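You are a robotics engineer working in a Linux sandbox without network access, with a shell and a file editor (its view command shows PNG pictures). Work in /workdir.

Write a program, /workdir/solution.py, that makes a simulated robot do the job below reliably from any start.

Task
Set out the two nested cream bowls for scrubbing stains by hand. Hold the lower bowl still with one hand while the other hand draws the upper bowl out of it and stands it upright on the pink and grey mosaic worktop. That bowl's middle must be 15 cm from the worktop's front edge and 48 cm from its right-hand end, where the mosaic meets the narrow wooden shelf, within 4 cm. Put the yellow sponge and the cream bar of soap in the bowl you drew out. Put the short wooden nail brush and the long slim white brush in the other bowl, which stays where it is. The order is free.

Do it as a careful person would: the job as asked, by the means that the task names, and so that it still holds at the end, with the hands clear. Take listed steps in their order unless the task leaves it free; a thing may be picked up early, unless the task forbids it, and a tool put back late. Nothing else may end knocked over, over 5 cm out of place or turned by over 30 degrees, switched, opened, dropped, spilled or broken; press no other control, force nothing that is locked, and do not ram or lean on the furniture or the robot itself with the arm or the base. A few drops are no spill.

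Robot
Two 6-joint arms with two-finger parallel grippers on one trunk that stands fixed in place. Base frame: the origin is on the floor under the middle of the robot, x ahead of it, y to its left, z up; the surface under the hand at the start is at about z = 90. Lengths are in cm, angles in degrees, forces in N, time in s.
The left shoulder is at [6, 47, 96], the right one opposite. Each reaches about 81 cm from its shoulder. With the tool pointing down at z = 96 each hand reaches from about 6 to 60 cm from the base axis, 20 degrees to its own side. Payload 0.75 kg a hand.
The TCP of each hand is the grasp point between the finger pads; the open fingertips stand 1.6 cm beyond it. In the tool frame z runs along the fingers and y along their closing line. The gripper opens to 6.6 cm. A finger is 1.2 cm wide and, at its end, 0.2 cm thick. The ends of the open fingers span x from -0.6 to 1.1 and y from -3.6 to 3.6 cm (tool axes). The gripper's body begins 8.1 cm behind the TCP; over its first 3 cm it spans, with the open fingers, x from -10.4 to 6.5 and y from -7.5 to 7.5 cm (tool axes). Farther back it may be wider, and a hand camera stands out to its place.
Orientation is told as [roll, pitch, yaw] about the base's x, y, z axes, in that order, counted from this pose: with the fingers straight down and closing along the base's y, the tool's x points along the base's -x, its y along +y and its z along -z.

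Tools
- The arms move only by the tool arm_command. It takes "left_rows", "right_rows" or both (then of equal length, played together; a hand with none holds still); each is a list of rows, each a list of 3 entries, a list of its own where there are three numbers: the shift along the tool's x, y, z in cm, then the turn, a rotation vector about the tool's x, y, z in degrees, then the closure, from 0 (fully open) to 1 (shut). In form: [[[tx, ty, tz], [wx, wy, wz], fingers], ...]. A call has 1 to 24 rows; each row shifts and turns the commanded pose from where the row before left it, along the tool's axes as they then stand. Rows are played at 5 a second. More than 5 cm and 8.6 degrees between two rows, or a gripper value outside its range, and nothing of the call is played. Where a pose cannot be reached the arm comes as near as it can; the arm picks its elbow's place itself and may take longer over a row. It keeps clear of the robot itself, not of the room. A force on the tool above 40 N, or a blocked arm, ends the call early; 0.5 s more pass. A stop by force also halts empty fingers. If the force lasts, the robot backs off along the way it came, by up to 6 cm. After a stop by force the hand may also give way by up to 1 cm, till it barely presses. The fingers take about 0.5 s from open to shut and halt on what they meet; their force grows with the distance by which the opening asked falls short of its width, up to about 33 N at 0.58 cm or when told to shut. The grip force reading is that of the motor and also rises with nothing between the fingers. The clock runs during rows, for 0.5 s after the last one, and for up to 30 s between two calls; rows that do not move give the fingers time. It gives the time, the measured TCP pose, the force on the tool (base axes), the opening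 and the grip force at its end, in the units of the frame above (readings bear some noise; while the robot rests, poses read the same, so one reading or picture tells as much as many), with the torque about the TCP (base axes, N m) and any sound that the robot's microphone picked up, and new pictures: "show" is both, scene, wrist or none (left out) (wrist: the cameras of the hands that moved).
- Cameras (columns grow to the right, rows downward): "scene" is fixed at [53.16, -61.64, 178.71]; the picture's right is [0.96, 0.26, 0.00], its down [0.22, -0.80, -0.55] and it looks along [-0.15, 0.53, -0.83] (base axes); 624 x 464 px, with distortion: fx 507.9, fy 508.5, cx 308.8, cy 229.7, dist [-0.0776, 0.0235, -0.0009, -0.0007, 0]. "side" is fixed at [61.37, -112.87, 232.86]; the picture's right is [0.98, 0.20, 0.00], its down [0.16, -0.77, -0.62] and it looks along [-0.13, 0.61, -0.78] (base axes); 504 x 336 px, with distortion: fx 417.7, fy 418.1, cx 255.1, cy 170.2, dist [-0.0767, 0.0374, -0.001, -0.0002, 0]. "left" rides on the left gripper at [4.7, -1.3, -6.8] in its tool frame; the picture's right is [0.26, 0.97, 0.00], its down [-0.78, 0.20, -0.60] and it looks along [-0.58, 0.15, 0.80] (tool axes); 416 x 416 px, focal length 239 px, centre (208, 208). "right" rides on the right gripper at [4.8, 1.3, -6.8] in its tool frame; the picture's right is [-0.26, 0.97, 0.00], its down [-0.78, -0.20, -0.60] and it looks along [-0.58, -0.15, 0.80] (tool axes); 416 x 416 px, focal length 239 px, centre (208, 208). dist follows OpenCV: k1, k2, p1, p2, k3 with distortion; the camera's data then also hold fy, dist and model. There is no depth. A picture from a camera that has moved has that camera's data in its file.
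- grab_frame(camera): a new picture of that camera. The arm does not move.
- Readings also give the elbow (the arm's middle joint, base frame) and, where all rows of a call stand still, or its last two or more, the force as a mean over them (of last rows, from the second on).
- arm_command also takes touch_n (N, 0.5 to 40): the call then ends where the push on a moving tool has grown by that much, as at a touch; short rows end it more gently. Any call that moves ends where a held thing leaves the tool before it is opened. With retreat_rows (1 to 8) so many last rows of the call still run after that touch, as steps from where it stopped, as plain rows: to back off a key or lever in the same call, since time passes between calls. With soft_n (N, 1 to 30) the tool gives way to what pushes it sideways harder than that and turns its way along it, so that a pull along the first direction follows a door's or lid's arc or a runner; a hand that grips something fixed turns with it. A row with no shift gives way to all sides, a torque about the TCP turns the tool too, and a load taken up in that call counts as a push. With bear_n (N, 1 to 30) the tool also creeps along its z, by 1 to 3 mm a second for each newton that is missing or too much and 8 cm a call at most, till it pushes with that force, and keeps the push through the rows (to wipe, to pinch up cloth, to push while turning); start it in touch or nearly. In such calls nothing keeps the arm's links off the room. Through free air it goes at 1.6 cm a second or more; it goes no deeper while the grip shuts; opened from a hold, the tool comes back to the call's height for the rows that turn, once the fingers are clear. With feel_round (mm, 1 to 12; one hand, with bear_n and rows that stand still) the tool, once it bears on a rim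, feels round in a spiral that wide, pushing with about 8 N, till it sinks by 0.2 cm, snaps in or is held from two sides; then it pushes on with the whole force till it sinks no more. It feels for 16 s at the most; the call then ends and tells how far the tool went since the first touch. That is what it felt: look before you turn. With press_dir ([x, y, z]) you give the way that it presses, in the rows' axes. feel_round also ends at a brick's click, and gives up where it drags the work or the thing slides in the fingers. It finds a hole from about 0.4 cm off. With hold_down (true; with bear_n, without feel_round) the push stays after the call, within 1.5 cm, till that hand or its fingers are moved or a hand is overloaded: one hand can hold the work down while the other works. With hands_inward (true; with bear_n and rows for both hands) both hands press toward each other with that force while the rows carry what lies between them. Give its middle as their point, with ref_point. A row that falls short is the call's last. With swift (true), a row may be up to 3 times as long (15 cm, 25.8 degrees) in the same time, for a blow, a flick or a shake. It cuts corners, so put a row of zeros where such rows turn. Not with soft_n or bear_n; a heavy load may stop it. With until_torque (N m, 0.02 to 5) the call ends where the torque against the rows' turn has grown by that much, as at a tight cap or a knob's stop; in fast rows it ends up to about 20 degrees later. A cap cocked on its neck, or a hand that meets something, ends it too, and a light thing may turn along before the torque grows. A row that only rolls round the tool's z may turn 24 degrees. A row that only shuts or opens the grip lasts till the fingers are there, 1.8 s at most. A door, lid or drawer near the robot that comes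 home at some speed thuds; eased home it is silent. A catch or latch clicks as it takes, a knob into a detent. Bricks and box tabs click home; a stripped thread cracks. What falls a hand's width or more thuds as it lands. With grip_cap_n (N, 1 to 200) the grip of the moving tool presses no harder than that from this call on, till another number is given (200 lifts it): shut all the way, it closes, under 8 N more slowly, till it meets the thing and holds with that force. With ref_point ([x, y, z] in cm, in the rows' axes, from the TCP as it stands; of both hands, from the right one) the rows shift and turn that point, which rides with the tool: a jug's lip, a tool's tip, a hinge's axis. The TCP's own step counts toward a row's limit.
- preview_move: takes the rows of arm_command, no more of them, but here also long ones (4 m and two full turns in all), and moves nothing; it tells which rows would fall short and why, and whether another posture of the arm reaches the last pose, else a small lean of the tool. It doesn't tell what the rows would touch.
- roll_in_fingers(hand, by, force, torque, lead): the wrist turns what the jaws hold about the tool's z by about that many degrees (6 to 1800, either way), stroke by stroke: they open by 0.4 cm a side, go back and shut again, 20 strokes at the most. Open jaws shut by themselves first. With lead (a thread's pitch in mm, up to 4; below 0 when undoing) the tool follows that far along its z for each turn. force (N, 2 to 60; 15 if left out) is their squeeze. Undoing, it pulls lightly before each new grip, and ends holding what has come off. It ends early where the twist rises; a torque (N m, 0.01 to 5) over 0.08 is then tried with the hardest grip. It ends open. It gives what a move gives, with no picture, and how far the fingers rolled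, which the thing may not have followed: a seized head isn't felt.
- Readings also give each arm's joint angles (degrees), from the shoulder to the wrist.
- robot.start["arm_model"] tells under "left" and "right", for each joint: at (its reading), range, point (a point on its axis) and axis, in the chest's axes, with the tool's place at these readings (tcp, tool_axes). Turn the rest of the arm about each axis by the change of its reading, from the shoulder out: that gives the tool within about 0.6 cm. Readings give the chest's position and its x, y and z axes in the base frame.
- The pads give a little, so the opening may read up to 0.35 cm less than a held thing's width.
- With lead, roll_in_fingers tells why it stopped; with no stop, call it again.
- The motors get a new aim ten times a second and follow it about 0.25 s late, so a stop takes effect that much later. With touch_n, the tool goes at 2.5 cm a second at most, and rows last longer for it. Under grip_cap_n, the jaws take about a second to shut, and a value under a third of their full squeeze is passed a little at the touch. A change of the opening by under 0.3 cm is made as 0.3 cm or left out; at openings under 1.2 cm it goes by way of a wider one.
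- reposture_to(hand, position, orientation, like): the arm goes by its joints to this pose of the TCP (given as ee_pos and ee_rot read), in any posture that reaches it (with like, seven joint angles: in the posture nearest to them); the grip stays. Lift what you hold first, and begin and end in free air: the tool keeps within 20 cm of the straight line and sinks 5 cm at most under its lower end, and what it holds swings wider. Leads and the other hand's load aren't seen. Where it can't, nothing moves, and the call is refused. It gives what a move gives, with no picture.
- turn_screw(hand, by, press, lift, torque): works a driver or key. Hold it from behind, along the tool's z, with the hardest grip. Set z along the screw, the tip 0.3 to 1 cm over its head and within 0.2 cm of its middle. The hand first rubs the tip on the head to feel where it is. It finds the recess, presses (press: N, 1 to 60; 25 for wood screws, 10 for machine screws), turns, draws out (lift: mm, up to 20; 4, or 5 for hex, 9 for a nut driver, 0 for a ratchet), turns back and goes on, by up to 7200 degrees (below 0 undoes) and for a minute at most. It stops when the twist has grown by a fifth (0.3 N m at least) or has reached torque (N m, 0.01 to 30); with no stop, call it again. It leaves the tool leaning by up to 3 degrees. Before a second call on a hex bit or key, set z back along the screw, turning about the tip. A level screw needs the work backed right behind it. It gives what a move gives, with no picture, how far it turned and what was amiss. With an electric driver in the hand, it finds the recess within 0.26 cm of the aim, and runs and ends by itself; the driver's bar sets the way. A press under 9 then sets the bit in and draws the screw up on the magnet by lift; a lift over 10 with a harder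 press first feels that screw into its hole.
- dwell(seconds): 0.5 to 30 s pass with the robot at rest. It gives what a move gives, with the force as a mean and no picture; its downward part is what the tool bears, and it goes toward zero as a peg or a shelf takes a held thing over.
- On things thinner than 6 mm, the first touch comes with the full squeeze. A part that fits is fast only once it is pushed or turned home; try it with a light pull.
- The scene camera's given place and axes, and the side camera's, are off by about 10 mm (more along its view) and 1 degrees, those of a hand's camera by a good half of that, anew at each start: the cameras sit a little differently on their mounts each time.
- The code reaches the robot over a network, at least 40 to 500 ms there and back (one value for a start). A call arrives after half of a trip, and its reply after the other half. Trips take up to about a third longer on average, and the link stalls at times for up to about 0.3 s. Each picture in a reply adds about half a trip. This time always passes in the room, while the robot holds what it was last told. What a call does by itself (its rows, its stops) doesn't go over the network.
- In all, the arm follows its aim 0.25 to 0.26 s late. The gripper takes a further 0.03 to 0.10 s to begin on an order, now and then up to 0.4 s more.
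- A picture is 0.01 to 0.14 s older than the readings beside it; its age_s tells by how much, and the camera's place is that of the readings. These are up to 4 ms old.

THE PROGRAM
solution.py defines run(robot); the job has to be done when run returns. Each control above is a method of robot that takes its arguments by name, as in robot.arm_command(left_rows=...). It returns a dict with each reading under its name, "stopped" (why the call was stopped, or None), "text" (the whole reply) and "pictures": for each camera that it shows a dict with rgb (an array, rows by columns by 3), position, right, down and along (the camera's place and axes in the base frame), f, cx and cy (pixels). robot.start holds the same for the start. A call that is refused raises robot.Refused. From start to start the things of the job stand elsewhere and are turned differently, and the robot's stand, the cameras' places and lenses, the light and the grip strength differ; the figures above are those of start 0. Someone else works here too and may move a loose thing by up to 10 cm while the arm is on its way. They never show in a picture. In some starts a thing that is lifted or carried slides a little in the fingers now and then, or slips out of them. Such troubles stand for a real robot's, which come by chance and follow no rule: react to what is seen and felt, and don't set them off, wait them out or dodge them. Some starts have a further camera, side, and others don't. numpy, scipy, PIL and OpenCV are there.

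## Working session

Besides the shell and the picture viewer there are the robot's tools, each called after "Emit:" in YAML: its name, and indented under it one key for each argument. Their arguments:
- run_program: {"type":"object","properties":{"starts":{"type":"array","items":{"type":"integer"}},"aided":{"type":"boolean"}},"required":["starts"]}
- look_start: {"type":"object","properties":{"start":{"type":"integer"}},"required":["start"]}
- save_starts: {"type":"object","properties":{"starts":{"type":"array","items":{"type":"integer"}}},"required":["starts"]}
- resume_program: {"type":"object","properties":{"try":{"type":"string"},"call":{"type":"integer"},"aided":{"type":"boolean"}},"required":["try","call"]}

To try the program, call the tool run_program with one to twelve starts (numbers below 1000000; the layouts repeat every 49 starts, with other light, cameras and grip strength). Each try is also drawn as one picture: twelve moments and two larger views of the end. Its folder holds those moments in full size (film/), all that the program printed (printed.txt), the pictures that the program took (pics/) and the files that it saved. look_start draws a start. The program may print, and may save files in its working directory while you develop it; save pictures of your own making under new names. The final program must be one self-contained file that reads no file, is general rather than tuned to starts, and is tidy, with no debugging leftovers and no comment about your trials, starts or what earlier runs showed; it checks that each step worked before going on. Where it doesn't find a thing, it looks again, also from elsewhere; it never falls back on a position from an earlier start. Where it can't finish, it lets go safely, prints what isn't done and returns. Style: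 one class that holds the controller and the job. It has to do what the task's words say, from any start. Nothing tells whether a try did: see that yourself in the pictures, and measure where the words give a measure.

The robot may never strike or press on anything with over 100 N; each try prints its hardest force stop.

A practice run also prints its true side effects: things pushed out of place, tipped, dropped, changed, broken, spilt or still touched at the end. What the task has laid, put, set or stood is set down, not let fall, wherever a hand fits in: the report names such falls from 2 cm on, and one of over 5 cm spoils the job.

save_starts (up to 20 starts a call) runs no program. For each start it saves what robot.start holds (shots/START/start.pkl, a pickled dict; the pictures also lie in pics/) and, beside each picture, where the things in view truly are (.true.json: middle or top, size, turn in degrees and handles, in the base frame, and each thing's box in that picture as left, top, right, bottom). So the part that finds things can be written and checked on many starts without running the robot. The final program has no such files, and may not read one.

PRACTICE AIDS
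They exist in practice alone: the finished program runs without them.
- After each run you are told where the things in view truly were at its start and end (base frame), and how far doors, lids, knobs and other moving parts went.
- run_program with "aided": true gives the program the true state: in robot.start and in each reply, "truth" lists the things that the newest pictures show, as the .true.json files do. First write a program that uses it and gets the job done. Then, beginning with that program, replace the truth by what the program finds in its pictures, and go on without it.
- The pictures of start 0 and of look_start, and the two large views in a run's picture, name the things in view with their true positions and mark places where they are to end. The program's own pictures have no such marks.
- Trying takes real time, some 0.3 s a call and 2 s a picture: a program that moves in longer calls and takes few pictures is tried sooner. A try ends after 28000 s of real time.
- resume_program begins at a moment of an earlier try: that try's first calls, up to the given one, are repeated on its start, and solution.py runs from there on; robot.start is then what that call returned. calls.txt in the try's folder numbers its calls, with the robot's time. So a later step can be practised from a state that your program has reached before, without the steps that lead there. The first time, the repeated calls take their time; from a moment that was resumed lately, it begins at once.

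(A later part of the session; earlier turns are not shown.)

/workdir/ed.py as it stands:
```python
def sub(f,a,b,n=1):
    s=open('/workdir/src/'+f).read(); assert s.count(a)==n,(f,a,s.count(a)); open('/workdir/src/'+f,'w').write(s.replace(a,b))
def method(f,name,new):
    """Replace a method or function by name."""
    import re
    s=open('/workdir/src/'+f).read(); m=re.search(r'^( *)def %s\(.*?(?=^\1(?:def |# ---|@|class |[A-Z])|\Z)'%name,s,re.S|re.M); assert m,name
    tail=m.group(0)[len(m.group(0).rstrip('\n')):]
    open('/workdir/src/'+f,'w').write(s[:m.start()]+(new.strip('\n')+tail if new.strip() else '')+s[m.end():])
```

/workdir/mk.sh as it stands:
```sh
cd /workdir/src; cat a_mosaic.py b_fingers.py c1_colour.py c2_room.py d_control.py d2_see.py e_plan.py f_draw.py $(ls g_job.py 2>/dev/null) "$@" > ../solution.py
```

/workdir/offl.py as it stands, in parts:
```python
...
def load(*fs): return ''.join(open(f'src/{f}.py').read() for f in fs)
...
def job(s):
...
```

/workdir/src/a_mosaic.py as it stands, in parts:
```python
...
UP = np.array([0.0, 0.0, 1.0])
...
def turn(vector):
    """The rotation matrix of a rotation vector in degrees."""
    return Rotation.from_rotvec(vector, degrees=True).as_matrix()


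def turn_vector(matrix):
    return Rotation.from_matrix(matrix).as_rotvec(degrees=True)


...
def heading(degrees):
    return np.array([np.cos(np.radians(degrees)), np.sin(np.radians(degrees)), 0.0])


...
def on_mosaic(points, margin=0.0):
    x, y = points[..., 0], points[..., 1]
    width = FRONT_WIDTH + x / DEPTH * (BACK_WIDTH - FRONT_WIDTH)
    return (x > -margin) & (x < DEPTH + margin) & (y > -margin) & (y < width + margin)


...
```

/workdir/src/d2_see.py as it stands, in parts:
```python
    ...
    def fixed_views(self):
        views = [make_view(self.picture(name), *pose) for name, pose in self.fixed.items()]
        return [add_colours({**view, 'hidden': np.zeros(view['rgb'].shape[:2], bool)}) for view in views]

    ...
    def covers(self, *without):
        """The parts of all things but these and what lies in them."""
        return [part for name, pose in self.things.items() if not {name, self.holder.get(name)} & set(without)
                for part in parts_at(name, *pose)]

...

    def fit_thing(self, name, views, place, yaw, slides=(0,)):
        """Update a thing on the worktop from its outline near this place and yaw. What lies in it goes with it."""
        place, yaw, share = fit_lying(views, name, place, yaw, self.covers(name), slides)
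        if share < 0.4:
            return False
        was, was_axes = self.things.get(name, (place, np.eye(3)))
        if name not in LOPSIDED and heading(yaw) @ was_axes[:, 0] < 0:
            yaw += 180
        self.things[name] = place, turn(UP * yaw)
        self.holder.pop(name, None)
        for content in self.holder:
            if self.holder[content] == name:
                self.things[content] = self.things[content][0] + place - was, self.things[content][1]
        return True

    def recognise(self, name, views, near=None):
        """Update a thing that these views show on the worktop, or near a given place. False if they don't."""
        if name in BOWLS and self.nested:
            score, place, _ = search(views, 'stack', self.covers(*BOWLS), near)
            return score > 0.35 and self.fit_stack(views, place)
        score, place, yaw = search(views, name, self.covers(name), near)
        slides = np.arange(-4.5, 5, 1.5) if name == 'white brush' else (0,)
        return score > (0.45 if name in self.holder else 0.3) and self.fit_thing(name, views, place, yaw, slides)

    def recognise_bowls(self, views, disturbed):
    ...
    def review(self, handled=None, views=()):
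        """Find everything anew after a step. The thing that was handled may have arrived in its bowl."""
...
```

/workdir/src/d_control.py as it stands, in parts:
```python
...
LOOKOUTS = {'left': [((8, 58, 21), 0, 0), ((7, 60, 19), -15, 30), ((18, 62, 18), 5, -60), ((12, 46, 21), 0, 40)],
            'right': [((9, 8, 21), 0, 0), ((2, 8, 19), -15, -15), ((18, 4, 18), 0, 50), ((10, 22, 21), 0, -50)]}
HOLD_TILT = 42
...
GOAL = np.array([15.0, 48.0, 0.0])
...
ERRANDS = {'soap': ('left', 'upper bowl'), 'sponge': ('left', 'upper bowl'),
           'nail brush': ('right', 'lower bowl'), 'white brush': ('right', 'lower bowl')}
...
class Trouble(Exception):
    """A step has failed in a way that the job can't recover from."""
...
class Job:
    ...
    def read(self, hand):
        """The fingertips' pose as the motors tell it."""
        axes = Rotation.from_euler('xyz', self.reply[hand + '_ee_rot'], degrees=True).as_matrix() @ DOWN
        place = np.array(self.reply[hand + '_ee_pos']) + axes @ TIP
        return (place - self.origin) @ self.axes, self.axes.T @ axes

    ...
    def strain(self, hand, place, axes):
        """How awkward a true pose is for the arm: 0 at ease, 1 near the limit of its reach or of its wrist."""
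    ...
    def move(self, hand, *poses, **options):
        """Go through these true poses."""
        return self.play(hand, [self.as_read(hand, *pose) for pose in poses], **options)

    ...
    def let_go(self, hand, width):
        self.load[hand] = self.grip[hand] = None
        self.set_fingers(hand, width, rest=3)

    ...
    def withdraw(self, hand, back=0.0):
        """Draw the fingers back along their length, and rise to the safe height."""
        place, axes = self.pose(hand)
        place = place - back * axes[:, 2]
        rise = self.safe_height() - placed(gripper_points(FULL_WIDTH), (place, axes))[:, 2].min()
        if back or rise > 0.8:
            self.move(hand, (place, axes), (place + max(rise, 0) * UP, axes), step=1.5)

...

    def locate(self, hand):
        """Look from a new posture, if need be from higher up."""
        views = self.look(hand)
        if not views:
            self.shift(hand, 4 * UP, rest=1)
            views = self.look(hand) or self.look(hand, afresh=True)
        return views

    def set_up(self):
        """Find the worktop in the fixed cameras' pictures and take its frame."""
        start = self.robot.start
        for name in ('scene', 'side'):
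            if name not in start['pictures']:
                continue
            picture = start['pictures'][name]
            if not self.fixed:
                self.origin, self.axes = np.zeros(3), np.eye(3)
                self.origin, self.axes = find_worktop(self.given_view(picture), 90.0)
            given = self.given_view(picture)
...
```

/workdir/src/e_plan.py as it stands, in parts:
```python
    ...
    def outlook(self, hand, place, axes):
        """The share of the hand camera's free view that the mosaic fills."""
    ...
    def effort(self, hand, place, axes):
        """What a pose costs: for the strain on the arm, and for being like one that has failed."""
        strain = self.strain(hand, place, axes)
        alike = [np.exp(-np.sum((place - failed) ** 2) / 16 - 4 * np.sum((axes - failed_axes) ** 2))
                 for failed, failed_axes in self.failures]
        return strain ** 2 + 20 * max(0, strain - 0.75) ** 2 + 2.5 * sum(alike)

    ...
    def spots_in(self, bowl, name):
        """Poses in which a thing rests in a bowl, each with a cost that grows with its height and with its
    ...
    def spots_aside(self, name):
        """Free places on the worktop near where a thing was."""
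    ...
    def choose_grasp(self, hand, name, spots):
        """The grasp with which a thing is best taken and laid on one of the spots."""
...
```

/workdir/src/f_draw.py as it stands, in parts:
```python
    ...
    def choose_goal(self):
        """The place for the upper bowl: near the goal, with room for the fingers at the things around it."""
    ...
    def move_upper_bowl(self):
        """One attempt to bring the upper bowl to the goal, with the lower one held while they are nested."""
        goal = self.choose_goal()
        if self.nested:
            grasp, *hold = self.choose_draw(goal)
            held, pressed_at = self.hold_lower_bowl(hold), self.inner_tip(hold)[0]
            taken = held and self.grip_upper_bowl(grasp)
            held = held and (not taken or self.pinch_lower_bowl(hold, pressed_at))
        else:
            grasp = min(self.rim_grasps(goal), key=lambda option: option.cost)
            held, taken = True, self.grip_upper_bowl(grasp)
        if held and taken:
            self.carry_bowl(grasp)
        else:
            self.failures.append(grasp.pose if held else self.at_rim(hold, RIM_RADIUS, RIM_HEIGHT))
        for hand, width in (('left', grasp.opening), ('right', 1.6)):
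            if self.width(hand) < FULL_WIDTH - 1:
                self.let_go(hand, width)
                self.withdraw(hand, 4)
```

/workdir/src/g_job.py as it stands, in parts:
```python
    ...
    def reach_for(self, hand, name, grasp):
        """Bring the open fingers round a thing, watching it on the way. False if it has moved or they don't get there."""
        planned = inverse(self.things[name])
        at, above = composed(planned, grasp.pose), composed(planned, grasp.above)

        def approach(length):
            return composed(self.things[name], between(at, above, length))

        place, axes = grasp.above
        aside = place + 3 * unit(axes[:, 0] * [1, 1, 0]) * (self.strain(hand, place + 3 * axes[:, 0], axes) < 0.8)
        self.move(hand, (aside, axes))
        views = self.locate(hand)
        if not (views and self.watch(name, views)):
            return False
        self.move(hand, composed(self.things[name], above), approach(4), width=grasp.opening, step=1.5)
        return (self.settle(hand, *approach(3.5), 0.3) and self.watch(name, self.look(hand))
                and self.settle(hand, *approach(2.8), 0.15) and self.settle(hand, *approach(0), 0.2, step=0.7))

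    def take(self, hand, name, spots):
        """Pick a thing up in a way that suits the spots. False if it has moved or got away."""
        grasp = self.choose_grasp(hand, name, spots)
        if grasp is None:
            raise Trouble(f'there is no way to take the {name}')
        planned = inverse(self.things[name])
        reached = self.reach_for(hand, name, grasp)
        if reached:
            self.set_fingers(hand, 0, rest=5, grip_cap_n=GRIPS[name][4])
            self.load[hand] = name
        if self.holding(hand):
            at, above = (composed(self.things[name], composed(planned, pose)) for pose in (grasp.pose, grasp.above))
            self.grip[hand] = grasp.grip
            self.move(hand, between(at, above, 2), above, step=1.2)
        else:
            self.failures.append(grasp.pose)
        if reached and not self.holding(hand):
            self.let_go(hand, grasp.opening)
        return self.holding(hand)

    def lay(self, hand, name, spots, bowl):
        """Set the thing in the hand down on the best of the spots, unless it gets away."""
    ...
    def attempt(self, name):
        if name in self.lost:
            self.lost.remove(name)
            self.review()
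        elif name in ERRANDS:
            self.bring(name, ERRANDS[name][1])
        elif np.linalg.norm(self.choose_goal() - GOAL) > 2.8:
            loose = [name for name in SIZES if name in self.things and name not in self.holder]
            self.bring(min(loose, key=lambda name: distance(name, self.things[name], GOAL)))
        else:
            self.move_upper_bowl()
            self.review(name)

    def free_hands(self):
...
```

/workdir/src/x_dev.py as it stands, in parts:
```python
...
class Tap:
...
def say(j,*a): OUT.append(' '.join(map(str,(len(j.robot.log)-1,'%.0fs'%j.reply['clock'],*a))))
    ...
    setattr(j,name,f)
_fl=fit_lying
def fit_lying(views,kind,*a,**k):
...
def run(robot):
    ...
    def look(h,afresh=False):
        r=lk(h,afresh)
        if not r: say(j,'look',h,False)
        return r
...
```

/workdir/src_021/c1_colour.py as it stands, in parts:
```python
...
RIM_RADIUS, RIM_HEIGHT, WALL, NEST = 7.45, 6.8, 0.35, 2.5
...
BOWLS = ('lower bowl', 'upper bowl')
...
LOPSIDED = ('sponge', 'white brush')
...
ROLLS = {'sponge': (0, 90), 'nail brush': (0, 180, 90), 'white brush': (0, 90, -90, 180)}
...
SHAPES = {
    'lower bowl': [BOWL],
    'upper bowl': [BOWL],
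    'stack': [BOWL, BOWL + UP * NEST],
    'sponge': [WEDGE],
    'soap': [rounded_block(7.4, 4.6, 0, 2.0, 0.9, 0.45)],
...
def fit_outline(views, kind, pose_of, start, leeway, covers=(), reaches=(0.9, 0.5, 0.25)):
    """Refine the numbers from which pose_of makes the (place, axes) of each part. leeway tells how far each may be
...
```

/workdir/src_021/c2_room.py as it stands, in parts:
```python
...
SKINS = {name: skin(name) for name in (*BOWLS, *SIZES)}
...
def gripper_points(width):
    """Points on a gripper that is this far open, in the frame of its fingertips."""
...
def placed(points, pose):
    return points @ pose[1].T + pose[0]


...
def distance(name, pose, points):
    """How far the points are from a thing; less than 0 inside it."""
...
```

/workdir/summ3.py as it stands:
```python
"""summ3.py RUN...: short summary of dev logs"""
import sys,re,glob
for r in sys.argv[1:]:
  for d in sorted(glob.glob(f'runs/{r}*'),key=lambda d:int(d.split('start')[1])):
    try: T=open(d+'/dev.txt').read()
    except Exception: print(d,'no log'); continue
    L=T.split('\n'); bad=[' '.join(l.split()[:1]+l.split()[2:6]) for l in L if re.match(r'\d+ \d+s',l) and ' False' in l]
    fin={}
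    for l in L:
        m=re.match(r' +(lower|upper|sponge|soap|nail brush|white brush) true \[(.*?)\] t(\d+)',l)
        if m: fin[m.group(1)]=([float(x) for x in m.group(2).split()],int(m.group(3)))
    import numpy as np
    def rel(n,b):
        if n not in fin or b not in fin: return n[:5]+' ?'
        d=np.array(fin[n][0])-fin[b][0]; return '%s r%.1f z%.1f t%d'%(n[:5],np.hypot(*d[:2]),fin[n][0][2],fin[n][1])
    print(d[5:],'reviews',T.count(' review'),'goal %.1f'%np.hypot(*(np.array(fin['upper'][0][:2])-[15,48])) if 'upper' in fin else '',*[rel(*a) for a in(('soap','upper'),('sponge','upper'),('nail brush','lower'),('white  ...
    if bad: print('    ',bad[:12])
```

View /workdir/v/c.png

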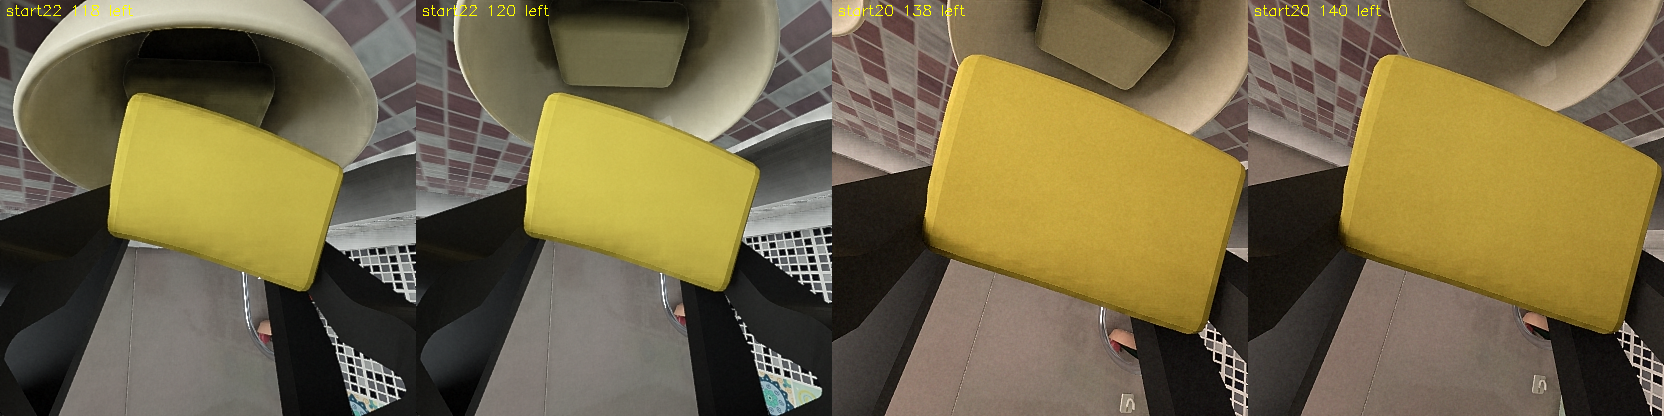

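```bash
cd /workdir && cat > /tmp/e3.py <<'EOF'
import sys; sys.path.insert(0,'/workdir')
from ed import *
method('d_control.py','locate','''
    def locate(self, hand):
        """Look from a new posture. If that fails, learn the hand's pose at places nearby with a freer view."""
        views = self.look(hand)
        if views:
            return views
        place, axes = self.pose(hand)
        raised = place + 4 * UP, axes
        others = [(raised[0] + 9 * heading(azimuth), axes) for azimuth in range(0, 360, 45)]
        others.sort(key=lambda pose: self.effort(hand, *pose) - 8 * self.outlook(hand, *pose))
        for pose in others[:3]:
            self.move(hand, raised, pose, step=2)
            views = self.look(hand) or self.look(hand, afresh=True)
            if views:
                break
        self.move(hand, raised, (place, axes), step=2)
        return self.look(hand) or views
''')
sub('d_control.py',"'right': [((9, 8, 21), 0, 0),","'right': [((5, 4, 20), 0, 0),")
method('c1_colour.py','fit_lying','''
def fit_lying(views, kind, place, yaw, covers=(), slides=(0,), either_way=True):
    """Refine the place and yaw of a thing that lies on the worktop, on whichever side. slides are the shifts along
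    its length to start from. Returns place and yaw, and the share of the outline that agrees."""
    def fit(roll, flip, slide):
        rolled, points = turn([roll, 0, 0]), np.vstack(SHAPES[kind])
        shift = [0, points[:, 2].max() / 2 * rolled[2, 1], -(points @ rolled[2]).min() if roll else 0]

        def pose_of(numbers):
            level = turn(UP * numbers[2])
            return [(np.r_[numbers[:2], 0] + level @ shift, level @ rolled)] * len(SHAPES[kind])

        start = [*(place + slide * heading(yaw))[:2], yaw + flip]
        return fit_outline(views, kind, pose_of, start, [1, 1, 10], covers)

    fits = []
    for roll in ROLLS.get(kind, (0,)):
        flips = (0, 180) if (either_way if kind in LOPSIDED else roll % 180) else (0,)
        fits += [fit(roll, flip, slide) for flip in flips for slide in slides]
        numbers, share, _ = max(fits, key=lambda result: result[2] * result[1] ** 0.3)
        if share > 0.62:
            break
    return np.r_[numbers[:2], 0], numbers[2], share
''')
sub('d2_see.py',"def fit_thing(self, name, views, place, yaw, slides=(0,)):","def fit_thing(self, name, views, place, yaw, **options):")
sub('d2_see.py',"self.covers(name), slides)\n        if share","self.covers(name), **options)\n        if share")
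sub('d2_see.py',"""        return score > (0.45 if name in self.holder else 0.3) and self.fit_thing(name, views, place, yaw, slides)
""","""        return score > (0.45 if name in self.holder else 0.3) and self.fit_thing(name, views, place, yaw, slides=slides)
""")
method('d2_see.py','watch','''
    def watch(self, name, views, either_way):
        """Update a loose thing from a hand's views, or else from the fixed cameras. False if it has moved."""
        was, was_axes = self.things[name]
        if not self.fit_thing(name, views or self.fixed_views(), was, turn_vector(was_axes)[2], either_way=either_way):
            return False
        place, axes = self.things[name]
        along, across, _ = (place - was) @ axes
        return np.hypot(along / 1.6, across / 1.2) < 1 and axes[:, 0] @ was_axes[:, 0] > np.cos(np.radians(10))
''')
sub('g_job.py',"self.watch(name, views))","self.watch(name, views, either_way=True))")
sub('g_job.py',"self.watch(name, self.look(hand))","self.watch(name, self.look(hand), either_way=False)")
EOF
python /tmp/e3.py && sh mk.sh x_dev.py && python -c "import solution" && cat > mv1.py <<'EOF'
"""Which poses of a moved thing next to the bowls can't be taken."""
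from offl import *
rng=np.random.default_rng(int(sys.argv[2])); name=sys.argv[1]; hand,bowl=ERRANDS[name]; n=0;bad=0
t0=time.time()
while time.time()-t0<float(sys.argv[3]):
    s=int(rng.integers(40)); j=job(s); j.nested=False; j.things['upper bowl']=j.choose_goal(),np.eye(3)
    if name!='soap': j.things.pop('soap')
    p,A=j.things[name]; p=p+heading(rng.uniform(0,360))*rng.uniform(5,10); A=turn(UP*rng.uniform(-15,15))@A
    P=placed(SKINS[name],(p,A))
    room=j.room(P,[name])
    if room<0.3 or not on_mosaic(P,0).all(): continue
    j.things[name]=p,A; sp=j.spots_in(bowl,name); g=j.choose_grasp(hand,name,sp); n+=1
    d=min(np.linalg.norm(P[:,:2]-j.things[b][0][:2],axis=1).min() for b in BOWLS)-RIM_RADIUS
    if g is None or g.cost>8:
        bad+=1; print(s,p[:2],'yaw %.0f'%turn_vector(A)[2],'room %.1f rimgap %.1f'%(room,d),'reach %.0f'%np.linalg.norm((p-j.shoulder[hand])[:2]),'NONE' if g is None else 'cost %.1f st %.2f room %.2f'%(g.cost,j.strain(hand,*g.pose),j.room(placed(gripper_points(g.opening),g.pose),[name])))
print(n,bad)
EOF
(python mv1.py soap 0 200 > /tmp/m1.txt & python mv1.py sponge 0 200 > /tmp/m2.txt; wait); cat /tmp/m1.txt; tail -25 /tmp/m2.txt
```

```text
22 [18.2 56.1] yaw -26 room 1.4 rimgap -0.4 reach 47 NONE
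4 [18.2 56.4] yaw 161 room 1.3 rimgap -0.5 reach 50 NONE
28 [19.3 55.6] yaw -3 room 0.6 rimgap -1.4 reach 52 NONE
38 [13.3 58.2] yaw 157 room 1.2 rimgap -0.7 reach 39 cost 22.4 st 0.39 room 0.20
10 [18.1 56. ] yaw 127 room 0.7 rimgap -1.4 reach 44 cost 9.4 st 0.00 room 0.20
20 [10.1 56.1] yaw -141 room 0.9 rimgap -1.1 reach 41 NONE
36 [16.6 57. ] yaw 5 room 0.9 rimgap -1.0 reach 45 cost 16.3 st 0.00 room 0.05
20 [ 7.6 55.9] yaw -152 room 1.9 rimgap 0.2 reach 39 NONE
194 8
22 [30.6 41.2] yaw 101 room 7.0 rimgap 6.6 reach 66 cost 8.2 st 0.51 room 0.70
38 [24.9 41.2] yaw 92 room 2.3 rimgap 1.6 reach 58 cost 10.6 st 0.13 room 0.07
20 [27.1 38.7] yaw 104 room 4.2 rimgap 3.6 reach 65 cost 12.5 st 0.52 room 0.10
16 [29.3 40.3] yaw 92 room 6.3 rimgap 5.8 reach 66 cost 14.6 st 0.50 room 0.70
25 [30.3 41.4] yaw 100 room 6.8 rimgap 6.3 reach 66 cost 9.2 st 0.80 room 0.55
14 [23.8 50.9] yaw 87 room 0.8 rimgap -0.1 reach 55 cost 13.9 st 0.27 room 0.05
3 [24.6 41.7] yaw 89 room 1.5 rimgap 0.7 reach 59 NONE
30 [23.5 38.9] yaw 85 room 1.9 rimgap 1.2 reach 63 NONE
34 [23.7 42. ] yaw 81 room 1.6 rimgap 0.8 reach 57 NONE
37 [22.1 39. ] yaw 84 room 1.3 rimgap 0.5 reach 58 NONE
10 [23.8 43.5] yaw 85 room 1.2 rimgap 0.4 reach 56 NONE
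10 [21.1 44.5] yaw 95 room 0.7 rimgap -3.0 reach 53 NONE
37 [21.2 43.4] yaw 94 room 0.6 rimgap -2.7 reach 55 NONE
27 [24.4 50.3] yaw 104 room 2.0 rimgap 1.0 reach 54 NONE
36 [31.8 39. ] yaw 103 room 7.9 rimgap 7.4 reach 68 cost 14.1 st 0.18 room 0.92
6 [23.8 42.1] yaw 92 room 1.0 rimgap 0.1 reach 61 NONE
20 [26.4 40. ] yaw 95 room 3.4 rimgap 2.8 reach 64 NONE
20 [20.8 46.7] yaw 93 room 0.4 rimgap -3.2 reach 56 cost 11.0 st 0.00 room 0.14
1 [22.4 44.6] yaw 77 room 0.5 rimgap -0.6 reach 58 NONE
36 [23.7 39. ] yaw 92 room 1.1 rimgap 0.2 reach 63 NONE
13 [22.7 48.1] yaw 84 room 0.6 rimgap -0.8 reach 52 NONE
35 [23.4 43.1] yaw 77 room 1.4 rimgap 0.6 reach 53 NONE
29 [21.2 46.7] yaw 100 room 0.5 rimgap -2.9 reach 53 cost 12.8 st 0.19 room 0.11
34 [21.5 44.2] yaw 98 room 0.6 rimgap -2.8 reach 54 NONE
254 55
```

```bash
cd /workdir && cat pert.py; python pert.py $(ls runs | grep -E '^0(18|19|20|21)_') 2>&1 | cut -c1-330
```

```text
"""pert.py RUN...: jumps of things between replies while no hand holds them; slips"""
import pickle,sys,glob,numpy as np
np.set_printoptions(precision=1,suppress=True)
for r in sys.argv[1:]:
  for d in sorted(glob.glob(f'runs/{r}*'),key=lambda d:int(d.split('start')[1])):
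    L=pickle.load(open(d+'/log.pkl','rb')); w=[t for t in L[0][2]['truth'] if t['name']=='mosaic worktop'][0]['top']; o=np.array([w[0]-26,w[1]-34,90]); last={}; out=[]
    for i,(n,k,rep) in enumerate(L):
        if rep.get('stopped'): 
            h='left' if 'left_rows' in k else 'right'; out.append('STOP %d %s z %.1f->%.1f rows %d'%(i,rep['stopped'][:45],L[i-1][2][h+'_ee_pos'][2]-90,rep[h+'_ee_pos'][2]-90,len(k[h+'_rows'])))
        for t in rep.get('truth',[]):
            if t['name'] in('soap bar','sponge','nail brush','stain brush'):
                c=t['centre']-o; p=last.get(t['name'])
                if p is not None and c[2]<2.2 and p[0][2]<2.2 and np.linalg.norm(c-p[0])>1.5: out.append('%d %s %s y%s -> %s y%s t%s d%.1f'%(i,t['name'],p[0][:2],p[1],c[:2],t.get('yaw'),t.get('tilt'),np.linalg.norm(c-p[0])))
                last[t['name']]=c,t.get('yaw')
    if out: print(d[5:],'; '.join(out))
018_start1 STOP 97 stopped in row 8 (left hand): the held thing  z 2.4->11.2 rows 8
018_start5 87 soap bar [17.5 63.6] y-55.0 -> [20.4 59.3] y-53.0 t0 d5.2; STOP 171 stopped in row 6 (right hand): the held thing z 2.8->7.2 rows 12; 171 nail brush [30.3 22.2] y-73.0 -> [30.7 20.1] y-67.0 t0 d2.1
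018_start6 69 soap bar [27. 62.] y97.0 -> [22.2 65.3] y99.0 t0 d5.8
018_start7 STOP 156 stopped in row 8 (right hand): the held thing z 2.5->10.9 rows 9; 156 nail brush [17.2  6.5] y-178.0 -> [18.7 14. ] y-165.0 t180 d7.6
019_start28 75 soap bar [22.8 61.8] y-82.0 -> [24.6 60.3] y-81.0 t0 d2.3; 76 soap bar [24.6 60.3] y-81.0 -> [29.7 56. ] y-85.0 t0 d6.7
019_start28 75 soap bar [22.8 61.8] y-82.0 -> [24.6 60.3] y-81.0 t0 d2.3; 76 soap bar [24.6 60.3] y-81.0 -> [29.7 56. ] y-85.0 t0 d6.7
020_start12 STOP 82 stopped in row 6 (left hand): the held thing  z 2.0->7.8 rows 8
020_start13 75 soap bar [ 6.4 63.7] y-137.0 -> [12.3 64.6] y-147.0 t0 d6.0; 76 soap bar [12.3 64.6] y-147.0 -> [14.7 64.9] y-146.0 t0 d2.4
021_start15 75 soap bar [21.7 65. ] y-2.0 -> [28.9 66.9] y-3.0 t0 d7.4
021_start17 74 soap bar [14.6 65.2] y155.0 -> [20.  62.7] y155.0 t0 d6.0; 75 soap bar [20.  62.7] y155.0 -> [22.2 61.7] y155.0 t0 d2.4
021_start20 STOP 76 stopped in row 5 (left hand): the held thing  z 2.5->7.5 rows 8
021_start21 75 soap bar [27.3 65.1] y-107.0 -> [20.5 64.2] y-106.0 t0 d6.9
021_start22 STOP 83 stopped in row 6 (left hand): the held thing  z 1.7->7.7 rows 8
021_start24 71 soap bar [19.6 62.5] y-90.0 -> [18.3 67.1] y-89.0 t0 d4.8
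```

```bash
cd /workdir && cat > /tmp/e4.py <<'EOF'
import sys; sys.path.insert(0,'/workdir')
from ed import *
sub('g_job.py','''    def take(self, hand, name, spots):
        """Pick a thing up in a way that suits the spots. False if it has moved or got away."""
        grasp = self.choose_grasp(hand, name, spots)
        if grasp is None:
            raise Trouble(f'there is no way to take the {name}')
''','''    def take(self, hand, name, grasp):
        """Pick a thing up. False if it has moved or got away."""
''')
method('g_job.py','bring','''
    def can_make_room(self, name):
        """Whether the upper bowl stands close by a thing and has a better place to go to."""
        place = self.things['upper bowl'][0]
        return (not self.nested and distance(name, self.things[name], place) < RIM_RADIUS + 2.5
                and np.linalg.norm(self.choose_goal() - place) > 1)

    def bring(self, name, bowl=None):
        """One attempt to put a thing into a bowl, or else out of the way."""
        def spots():
            return self.spots_in(bowl, name) if bowl else self.spots_aside(name)

        hand = ERRANDS[name][0]
        grasp = self.choose_grasp(hand, name, spots())
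        if (grasp is None or grasp.cost > 12) and self.can_make_room(name):
            self.move_upper_bowl()
            return
        if grasp is None:
            raise Trouble(f'there is no way to take the {name}')
        if self.take(hand, name, grasp):
            self.lay(hand, name, spots, bowl)
        self.review(name)
''')
sub('g_job.py',"""            self.move_upper_bowl()
            self.review(name)
""","""            self.move_upper_bowl()
""")
sub('f_draw.py',"""                self.let_go(hand, width)
                self.withdraw(hand, 4)
""","""                self.let_go(hand, width)
                self.withdraw(hand, 4)
        self.review('upper bowl')
""")
EOF
python /tmp/e4.py && cat > src/x_drop.py <<'EOF'
def go(j):
    """Development only: lets each loose thing fall once from the lift, and stands the bowl against the soap at first."""
    rng=np.random.default_rng(int(abs(j.robot.start['pictures']['scene']['position'][0])*100))
    take=j.take; dropped=set()
    def take2(hand,name,grasp):
        ok=take(hand,name,grasp)
        if ok and name not in dropped and name!='soap':
            dropped.add(name); p,A=j.pose(hand)
            j.move(hand,(p-UP*rng.uniform(0,2),turn(heading(rng.uniform(0,360))*20)@A),step=1.5)
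            j.let_go(hand,6.6); j.robot.dwell(seconds=1); say(j,'DROPPED',name); return False
        return ok
    j.take=take2
    cg=j.choose_goal; st={'first':True}
    def choose_goal():
        if st['first'] and j.nested is False and j.load['left'] is None: st['first']=False
        if not st['first']: return cg()
        if 'g' not in st:
            p,A=j.things['soap']; side=A[:,1]*np.sign(-A[1,1]); 
            if abs(side[1])<.5: st['first']=False; return cg()
            g=p+side*(RIM_RADIUS+2.3-.7); st['g']=g; GOAL[:]=g+side*0.8; say(j,'GOAL',GOAL)
        return st['g']
    j.choose_goal=choose_goal
    j.run()
EOF
sh mk.sh x_dev.py x_drop.py && python -c "import solution" && python - <<'EOF'
import os; os.chdir('/workdir')
exec(open('offl.py').read())
for s in range(40):
    j=job(s); p,A=j.things['soap']; side=A[:,1]*np.sign(-A[1,1]); g=p+side*9.05
    if abs(side[1])>.5: print(s,p[:2],g[:2],'%.1f'%(distance('sponge',j.things['sponge'],g)-7.45))
EOF
```

```text
0 [11.7 65.9] [ 8.2 57.6] 10.6
1 [20. 62.] [21.7 53.1] -3.6
2 [24.4 64.3] [27.3 55.7] -2.8
3 [14.1 62.7] [18.9 55. ] -0.2
4 [19.1 64.2] [14.4 56.4] 4.4
5 [17.5 63.6] [22.7 56.2] -1.9
6 [27. 62.] [28.1 53. ] -5.5
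8 [19.5 65.2] [21.1 56.3] -0.9
9 [19.5 65. ] [19.8 56. ] -0.3
13 [ 6.4 63.7] [-0.2 57.5] 18.6
14 [15.  65.9] [15.9 56.9] 3.3
19 [11.3 64.5] [15.4 56.4] 3.5
20 [11.7 62.6] [16.8 55.1] 1.7
21 [27.3 65.1] [24.7 56.4] -2.1
22 [25.1 63.1] [21.7 54.7] -2.5
24 [19.6 62.5] [19.6 53.5] -1.5
27 [ 7.3 63.2] [ 3.5 55. ] 14.4
28 [22.8 61.8] [24.1 52.8] -5.5
29 [ 5.7 63.7] [13.5 59.2] 6.6
36 [ 9.8 64. ] [12.7 55.4] 5.6
37 [16.  64.8] [ 9.1 59. ] 10.3
38 [16.4 63.5] [12.6 55.3] 5.7
```

```bash
cd /workdir && sed -i "s/j.nested is False/not j.nested/" src/x_drop.py && sh mk.sh x_dev.py x_drop.py && python -c "import solution"
```

```text
(no output)
```

Emit:
run_program:
  starts: [0,4,14,19,36,38]
  aided: true

```text
start 0: the program ran to its end; ended at 468 s after 295 calls; force stops 0; side effects: none; picture: runs/023_start0/film.png
truly, at the start (base frame, cm): cereal bowl middle [37.7, -6.0, 93.4], turned -90.0 degrees; cereal bowl middle [37.7, -6.0, 95.9], turned -108.0 degrees; mosaic worktop top [49.0, -1.0, 90.0], turned -90.0 degrees; nail brush middle [38.6, -30.1, 91.7], turned 24.0 degrees; stain brush middle [47.8, -24.6, 91.3], turned 177.0 degrees; sponge middle [51.0, 11.5, 91.4]; soap bar middle [34.7, 30.9, 91.0], turned 67.0 degrees; tap spout middle [70.5, 54.1, 114.8], turned to 0.0 degrees (shut 0.0, open 40.0)
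truly, at the end (base frame, cm): cereal bowl middle [37.5, -4.9, 93.4], turned -93.0 degrees; cereal bowl middle [30.7, 20.2, 93.4], turned -102.0 degrees; mosaic worktop top [49.0, -1.0, 90.0], turned -90.0 degrees; nail brush middle [37.3, -4.4, 93.5], turned 17.0 degrees; stain brush middle [37.7, -3.1, 96.3], turned 163.0 degrees; sponge middle [31.5, 19.7, 95.2]; soap bar middle [30.7, 20.4, 92.8], turned 60.0 degrees
truly, parts that move: tap spout turns from 0 (shut) to 40 (open) degrees: 0 at the start, 0 to 0 on the way, 0 at the end

start 4: the program ran to its end; ended at 530 s after 333 calls; force stops 0; side effects: none; picture: runs/023_start4/film.png
truly, at the start (base frame, cm): cereal bowl middle [42.4, -11.0, 93.4], turned -90.0 degrees; cereal bowl middle [42.4, -11.0, 95.9], turned -108.0 degrees; mosaic worktop top [54.0, -6.0, 90.0], turned -90.0 degrees; nail brush middle [58.6, -17.5, 91.7], turned -134.0 degrees; stain brush middle [49.3, -35.0, 91.3], turned -109.0 degrees; sponge middle [56.0, 6.5, 91.4]; soap bar middle [47.1, 24.2, 91.0], turned 59.0 degrees
truly, at the end (base frame, cm): cereal bowl middle [42.6, -9.9, 93.4], turned -94.0 degrees; cereal bowl middle [40.8, 14.6, 93.4], turned -108.0 degrees; mosaic worktop top [54.0, -6.0, 90.0], turned -90.0 degrees; nail brush middle [42.2, -9.2, 93.4], turned 160.0 degrees; stain brush middle [45.8, -12.6, 96.1], turned 44.0 degrees; sponge middle [40.6, 14.2, 95.3]
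truly, parts that move: tap spout turns from 0 (shut) to 40 (open) degrees: 0 at the start, 0 to 0 on the way, 0 at the end

start 14: the program ran to its end; ended at 429 s after 302 calls; force stops 0; side effects: none; picture: runs/023_start14/film.png
truly, at the start (base frame, cm): cereal bowl middle [48.3, 4.0, 93.4], turned -90.0 degrees; cereal bowl middle [48.3, 4.0, 95.9], turned -108.0 degrees; mosaic worktop top [59.0, 9.0, 90.0], turned -90.0 degrees; nail brush middle [57.6, -9.8, 91.7], turned 166.0 degrees; stain brush middle [46.8, -22.4, 91.3], turned 89.0 degrees; sponge middle [61.0, 21.5, 91.4]; soap bar middle [48.0, 40.9, 91.0], turned 96.0 degrees
truly, at the end (base frame, cm): cereal bowl middle [48.4, 4.4, 93.4], turned -88.0 degrees; cereal bowl middle [48.5, 29.3, 93.4], turned -107.0 degrees; mosaic worktop top [59.0, 9.0, 90.0], turned -90.0 degrees; nail brush middle [48.3, 5.1, 93.4], turned 77.0 degrees; stain brush middle [52.0, 5.9, 96.2], turned 135.0 degrees; sponge middle [48.4, 28.9, 95.2]; soap bar middle [48.5, 29.3, 92.8], turned 32.0 degrees
truly, parts that move: washer start button slides from 0 (shut) to 2 (open) mm: -0 at the start, -0 to -0 on the way, -0 at the end; tap lever turns from 0 (shut) to 90 (open) degrees: 0 at the start, 0 to 0 on the way, 0 at the end; tap spout turns from 0 (shut) to 40 (open) degrees: 0 at the start, 0 to 0 on the way, 0 at the end

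start 19: the program ran to its end; ended at 458 s after 323 calls; force stops 0; side effects: sponge on the floor; picture: runs/023_start19/film.png
truly, at the start (base frame, cm): cereal bowl middle [38.2, -1.0, 93.4], turned -90.0 degrees; cereal bowl middle [38.2, -1.0, 95.9], turned -108.0 degrees; mosaic worktop top [49.0, 4.0, 90.0], turned -90.0 degrees; nail brush middle [42.1, -15.2, 91.7], turned 8.0 degrees; stain brush middle [30.1, -24.1, 91.2], turned 9.0 degrees; sponge middle [51.0, 16.5, 91.4]; soap bar middle [34.3, 34.5, 91.0], turned -63.0 degrees; soap box lid middle [65.5, -41.2, 90.4], turned -90.0 degrees
truly, at the end (base frame, cm): cereal bowl middle [38.3, -0.5, 93.4], turned -90.0 degrees; cereal bowl middle [37.4, 26.8, 93.4], turned -102.0 degrees; mosaic worktop top [49.0, 4.0, 90.0], turned -90.0 degrees; nail brush middle [37.9, -0.8, 93.8], turned -75.0 degrees; stain brush middle [36.9, -0.4, 96.3], turned -93.0 degrees; sponge middle [16.8, 28.5, 1.4]; soap bar middle [37.7, 26.3, 92.8], turned 180.0 degrees
truly, parts that move: tap lever turns from 0 (shut) to 90 (open) degrees: 0 at the start, 0 to 0 on the way, 0 at the end; tap spout turns from 0 (shut) to 40 (open) degrees: 0 at the start, 0 to 0 on the way, 0 at the end

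start 36: the program ran to its end; ended at 576 s after 420 calls; force stops 0; side effects: nail brush on the floor; picture: runs/023_start36/film.png
truly, at the start (base frame, cm): cereal bowl middle [38.9, -11.0, 93.4], turned -90.0 degrees; cereal bowl middle [38.9, -11.0, 95.9], turned -108.0 degrees; mosaic worktop top [49.0, -6.0, 90.0], turned -90.0 degrees; nail brush middle [38.1, -36.5, 91.7], turned 180.0 degrees; stain brush middle [46.3, -27.9, 91.3], turned -98.0 degrees; sponge middle [51.0, 6.5, 91.4]; soap bar middle [32.8, 24.0, 91.0], turned -71.0 degrees; tap spout middle [70.5, 49.1, 114.8], turned to 0.0 degrees (shut 0.0, open 40.0)
truly, at the end (base frame, cm): cereal bowl middle [39.0, -10.7, 93.4], turned -86.0 degrees; cereal bowl middle [37.3, 13.5, 93.4], turned -97.0 degrees; mosaic worktop top [49.0, -6.0, 90.0], turned -90.0 degrees; nail brush middle [42.3, -52.8, 1.7], turned -125.0 degrees; stain brush middle [36.6, -8.4, 95.2], turned 134.0 degrees; sponge middle [37.2, 13.8, 95.3]; soap box lid middle [65.5, -51.2, 90.4], turned -90.0 degrees
truly, parts that move: tap spout turns from 0 (shut) to 40 (open) degrees: 0 at the start, 0 to 0 on the way, 0 at the end; tap lever turns from 0 (shut) to 90 (open) degrees: 0 at the start, 0 to 0 on the way, 0 at the end
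Not done: the nail brush is not in the lower bowl

start 38: the program ran to its end; ended at 696 s after 417 calls; force stops 0; side effects: stain brush on the floor; picture: runs/023_start38/film.png
truly, at the start (base frame, cm): cereal bowl middle [37.8, -6.0, 93.4], turned -90.0 degrees; cereal bowl middle [37.8, -6.0, 95.9], turned -108.0 degrees; mosaic worktop top [49.0, -1.0, 90.0], turned -90.0 degrees; nail brush middle [39.9, -29.4, 91.7], turned 109.0 degrees; stain brush middle [28.9, -25.3, 91.3], turned -138.0 degrees; sponge middle [51.0, 11.5, 91.4]; soap bar middle [39.4, 28.5, 91.0], turned 65.0 degrees; tap spout middle [70.5, 54.1, 114.8], turned to 0.0 degrees (shut 0.0, open 40.0)
truly, at the end (base frame, cm): cereal bowl middle [37.6, -5.4, 93.4], turned -89.0 degrees; cereal bowl middle [34.5, 18.2, 93.4], turned -105.0 degrees; mosaic worktop top [49.0, -1.0, 90.0], turned -90.0 degrees; nail brush middle [37.5, -6.0, 93.8], turned -1.0 degrees; stain brush middle [16.0, -27.0, 0.8], turned -134.0 degrees; sponge middle [34.1, 17.4, 95.2]
truly, parts that move: tap spout turns from 0 (shut) to 40 (open) degrees: 0 at the start, 0 to 0 on the way, 0 at the end; tap lever turns from 0 (shut) to 90 (open) degrees: 0 at the start, 0 to 0 on the way, 0 at the end
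Not done: the white brush is not in the lower bowl
```

```bash
cd /workdir && python summ3.py 023; for s in 19 36 38; do echo == $s; grep -A14 -n "DROPPED" runs/023_start$s/dev.txt | grep -E "DROPPED|review|has_arr|true" | tr -s ' ' | cut -c1-110 | grep -vE "lower true|upper true|soap true" | head -24; done
```

```text
023_start0 | reviews | 10 | goal 10.3 | soap r0.2 z2.8 t2 | spong r0.9 z5.2 t0 | nail  r0.5 z3.5 t9 | white r1.8 z6.3 t79 | 0 stops | 
023_start4 | reviews | 12 | goal 7.0 | soap r0.3 z2.8 t5 | spong r0.4 z5.3 t0 | nail  r0.8 z3.4 t97 | white r4.2 z6.1 t68 | 0 stops | 
     ['212 take right nail brush', '227 take right nail brush']
023_start14 | reviews | 11 | goal 6.3 | soap r0.0 z2.8 t0 | spong r0.4 z5.2 t0 | nail  r0.7 z3.4 t95 | white r3.9 z6.2 t54 | 0 stops | 
     ['241 watch white brush False', '241 take right white brush', '278 watch_bowl lower bowl False']
023_start19 | reviews | 11 | goal 8.8 | soap r0.6 z2.8 t15 | spong r20.7 z-88.6 t0 | nail  r0.5 z3.8 t167 | white r1.4 z6.3 t57 | 0 stops | 
     ['222 has_arrived nail brush False', '228 has_arrived nail brush False']
023_start36 | reviews | 15 | goal 5.5 | soap r0.3 z2.8 t5 | spong r0.3 z5.3 t0 | nail  r42.2 z-88.3 t180 | white r3.3 z5.2 t90 | 0 stops | 
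     ['204 has_arrived nail brush False', '210 has_arrived nail brush False', '216 has_arrived nail brush False', '222 has_arrived nail brush False']
023_start38 | reviews | 15 | goal 6.3 | soap r0.4 z2.8 t5 | spong r0.9 z5.2 t0 | nail  r0.6 z3.8 t174 | white r30.5 z-89.2 t90 | 0 stops | 
     ['195 has_arrived nail brush False', '253 has_arrived white brush False', '259 has_arrived white brush False', '265 has_arrived white brush False', '271 has_arrived white brush False']
== 19
149:141 200s DROPPED sponge
161-147 206s review sponge 
163- sponge true [26.1 48.3 1.4] t0 err [ 0.37 0.09 -0. ] -8 
241:216 304s DROPPED nail brush
251-222 309s has_arrived nail brush False 
252- nail brush true [17.6 18.2 1.7] t180 err [ 2.63 -3. 9.63] 27
316:279 396s DROPPED white brush
326-286 403s review white brush 
328- sponge true [ -6.2 58.5 -88.6] t0 err [ -0.9 -19.24 94.33] 60 
330- nail brush true [14.7 29.2 3.8] t175 err [-0.16 -0.1 -0.04] -0 
== 36
148:145 203s DROPPED sponge
160-152 210s review sponge 
162- sponge true [27.7 50.6 1.4] t0 err [ 0.04 0.16 -0. ] 9 
210:197 281s DROPPED nail brush
220-204 287s has_arrived nail brush False 
221- nail brush true [ 19.3 -12.8 -88.3] t180 err [-11.08 -12.59 97.91] -57
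466:378 519s DROPPED white brush
476-385 526s review white brush 
478- sponge true [14.2 53.8 5.3] t0 err [0.59 0.23 0.7 ] 15 
480- white brush true [22.4 11.1 0.8] t85 err [0.7 0.05 0.5 ] 15 
== 38
148:138 237s DROPPED sponge
160-145 248s review sponge 
162- sponge true [26.9 51.6 1.4] t0 err [ 0.24 -0.05 -0. ] -11 
210:189 334s DROPPED nail brush
220-195 342s has_arrived nail brush False 
221- nail brush true [22.8 3.6 1.7] t180 err [0.72 6.53 8.31] 30
277:246 431s DROPPED white brush
286-253 440s has_arrived white brush False 
287- white brush true [ -7. 8. -89.2] t90 err [ 8.54 10.01 99.5 ] -3
```

```bash
cd /workdir && for s in 0 4 14 19 36 38; do echo == $s; grep -E "GOAL|carry_bowl|grip_upper|review upper|take left soap" -A2 runs/023_start$s/dev.txt | grep -E "^[0-9]|upper true" | tr -s ' ' | cut -c1-90 | sed -z 's/\n / | /g' | grep -E "GOAL|carry|grip_|review|take"; done
```

```text
== 0
12 17s GOAL [ 8.04 56.79 0. ]
41 61s grip_upper_bowl True l [11.05 35.26 7.46] lag [ 0.09 -0.05 -0.13] w 0.33 r [18.5 22 | upper true [14.4 29.5 5.9] t0 err [ 0.11 -0.15 -0. ] lean [0. 0.]
57 88s carry_bowl l [ 4.68 63.62 4.89] lag [-0.23 0.36 0.26] w 0.30 r [18.03 23.24 6.12] l | upper true [ 7.8 57.9 3.4] t0 err [ 0.36 -0.24 -0.34] lean [ 1.2 -2. ]
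74 111s review upper bowl 
86 129s grip_upper_bowl True l [10.11 64.03 5.03] lag [ 0.22 0.11 -0.03] w 0.45 r [ 2.18 8 | upper true [ 8.3 57.5 3.6] t4 err [-0.19 -0.07 -0.2 ] lean [0. 0.]
96 142s carry_bowl l [ 9.29 61.79 5.04] lag [ 0.27 -0.01 0.46] w 0.42 r [ 2.18 8.11 19.27] | upper true [ 7.7 55.3 3.4] t0 err [-0.32 -0.16 -0.32] lean [-1. -2.3]
105 151s review upper bowl 
115 172s take left soap True l [10.15 69.19 8.33] lag [ 0.05 0. -1.54] w 4.82 
== 4
12 17s GOAL [13.61 55.83 0. ]
47 67s grip_upper_bowl True l [14.48 36.63 7.64] lag [-0.2 -0.07 -0.26] w 0.47 r [14.43 21 | upper true [14.4 29.8 5.9] t0 err [-0.04 -0.16 -0. ] lean [0. 0.]
64 93s carry_bowl l [14.16 63.56 5.36] lag [ 0.12 0.36 -0.5 ] w 0.45 r [14.25 22.48 6.09]  | upper true [14.2 56.8 3.5] t2 err [-0.12 -0.21 -0.24] lean [-0.2 -2.1]
75 110s review upper bowl 
84 128s grip_upper_bowl True l [15.13 63.58 4.98] lag [ 0.13 -0.1 -0.21] w 0.35 r [ 4.22 4 | upper true [14.2 57. 3.4] t0 err [-0.06 -0.08 -0. ] lean [0. 0.]
92 138s carry_bowl l [13.79 61.14 5.01] lag [ 0.08 0.32 -0.24] w 0.31 r [ 4.19 4.32 19.93] | upper true [12.8 54.6 3.4] t0 err [ 0.09 -0.29 -0.22] lean [-0.3 -2.2]
100 145s review upper bowl 
111 166s take left soap True l [20.45 64.78 9.81] lag [ 0.09 -0.12 -0.06] w 4.73 
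== 14
12 16s GOAL [15.75 56.05 0. ]
52 69s grip_upper_bowl True l [13.28 36.08 7.4 ] lag [-0.06 -0.13 0.39] w 0.32 r [15.44 21 | upper true [15.3 29.7 5.9] t0 err [-0.02 -0.04 -0. ] lean [0. 0.]
71 96s carry_bowl l [13.94 63.52 5.09] lag [-0.08 0.27 -0.07] w 0.30 r [15.16 22.42 6.07]  | upper true [16.2 57.3 3.5] t1 err [-0.4 -0.42 -0.25] lean [ 0.3 -2.5]
81 107s review upper bowl 
88 123s grip_upper_bowl True l [10.81 61.2 5.03] lag [ 0.05 0.02 -0.07] w 0.30 r [ 4.55 4. | upper true [16.2 57.3 3.4] t0 err [-0.04 -0.22 -0. ] lean [0. 0.]
96 132s carry_bowl l [10.24 58.28 5.07] lag [-0.15 0.2 -0.19] w 0.30 r [ 4.48 4.45 19.83]  | upper true [15.5 54.3 3.4] t1 err [ 0.21 -0.24 -0.12] lean [ 1.5 -1.4]
104 140s review upper bowl 
113 157s take left soap True l [14.69 65.9 9.32] lag [-0.23 0.02 -0.55] w 4.81 
== 19
14 21s GOAL [15.88 55.83 0. ]
44 60s grip_upper_bowl True l [13.15 36.02 7.48] lag [-0.14 -0.12 0.51] w 0.34 r [16.44 21 | upper true [15.1 29.6 5.9] t0 err [-0.11 -0.15 -0. ] lean [0. 0.]
62 87s carry_bowl l [13.96 63.3 5.17] lag [0.69 0.2 1.03] w 0.30 r [16.1 22.32 6.13] lag [ | upper true [16.3 56.7 3.4] t0 err [-0.61 -0.08 -0.05] lean [ 0. -2.3]
72 100s review upper bowl 
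81 115s grip_upper_bowl True l [16.64 63.38 4.94] lag [ 0.07 -0.24 -0.19] w 0.34 r [ 5.09  | upper true [16.5 56.8 3.4] t1 err [ 0.06 -0.18 -0. ] lean [0. 0.]
89 124s carry_bowl l [16.91 61.56 4.99] lag [0.22 0.01 0. ] w 0.30 r [ 5.03 3.64 19.83] la | upper true [16.9 55. 3.4] t0 err [-0.08 -0.33 -0.26] lean [-0.1 -2.4]
97 132s review upper bowl 
106 151s take left soap True l [12.58 68.38 9.7 ] lag [-0.28 0. -0.24] w 4.83 
157 222s grip_upper_bowl True l [17.14 61.77 5.07] lag [-0.21 -0.19 0.11] w 0.30 r [ 5.02  | upper true [16.9 55.1 3.4] t0 err [-0.1 -0.12 -0. ] lean [0. 0.]
166 233s carry_bowl l [14.68 63.42 5.03] lag [ 0.15 -0.37 0.14] w 0.30 r [ 5.02 3.94 19.51 | upper true [14.4 56.8 3.4] t0 err [ 0. -0.27 -0.18] lean [-0.1 -2.2]
174 240s review upper bowl 
== 36
12 16s GOAL [13.01 54.77 0. ]
45 62s grip_upper_bowl True l [16.27 36.38 7.89] lag [-0.12 0.07 -0.35] w 0.32 r [16.07 21 | upper true [16.1 29.7 5.9] t1 err [-0.14 -0.19 -0. ] lean [0. 0.]
61 85s carry_bowl l [13.12 62.51 5.33] lag [-0.05 0.32 -2.03] w 0.32 r [16.04 22.12 6. ] l | upper true [12.9 55.7 3.5] t2 err [-0.21 -0.16 -0.05] lean [ 1.4 -1.2]
72 101s review upper bowl 
79 114s grip_upper_bowl True l [14.91 62.12 5.03] lag [-0.01 0.13 0. ] w 0.33 r [ 4.89 3.9 | upper true [13.1 55.7 3.5] t1 err [-0.15 -0.06 -0.1 ] lean [0. 0.]
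89 125s carry_bowl l [15.94 59.89 5.09] lag [0.29 0.43 0.14] w 0.30 r [ 4.84 3.96 18.68] l | upper true [14.4 53.4 3.4] t1 err [-0.44 -0.11 -0.16] lean [-1.1 -2.3]
97 132s review upper bowl 
108 153s take left soap True l [ 5.09 63.17 8.18] lag [ 0.03 0.17 -1.58] w 4.72 
== 38
12 18s GOAL [12.45 54.44 0. ]
39 69s grip_upper_bowl True l [10.6 34.8 7.59] lag [-0.01 0.02 -0.05] w 0.32 r [18.7 22.38 | upper true [14.6 29.4 5.9] t0 err [-0.33 -0.48 -0. ] lean [0. 0.]
58 101s carry_bowl l [ 9.35 61.12 5.02] lag [0.27 0.3 0.68] w 0.29 r [17.87 23.51 5.94] la | upper true [13.3 55.7 3.4] t0 err [-0.33 -0.44 -0.21] lean [ 1. -2.2]
69 118s review upper bowl 
79 137s grip_upper_bowl True l [15.08 62.21 4.96] lag [ 0.04 0.01 -0.06] w 0.42 r [ 4.5 4. | upper true [13.4 55.8 3.4] t0 err [ 0.26 -0.32 -0. ] lean [0. 0.]
87 149s carry_bowl l [12.97 59.6 5.06] lag [ 0.06 0.13 -0.14] w 0.38 r [ 4.45 4.24 18.29]  | upper true [11.6 53.1 3.4] t0 err [ 0.1 -0.28 -0.16] lean [-0.8 -2.1]
95 157s review upper bowl 
104 178s take left soap True l [17.42 64.16 9.5 ] lag [-0.14 -0.2 -0.37] w 4.83 
```

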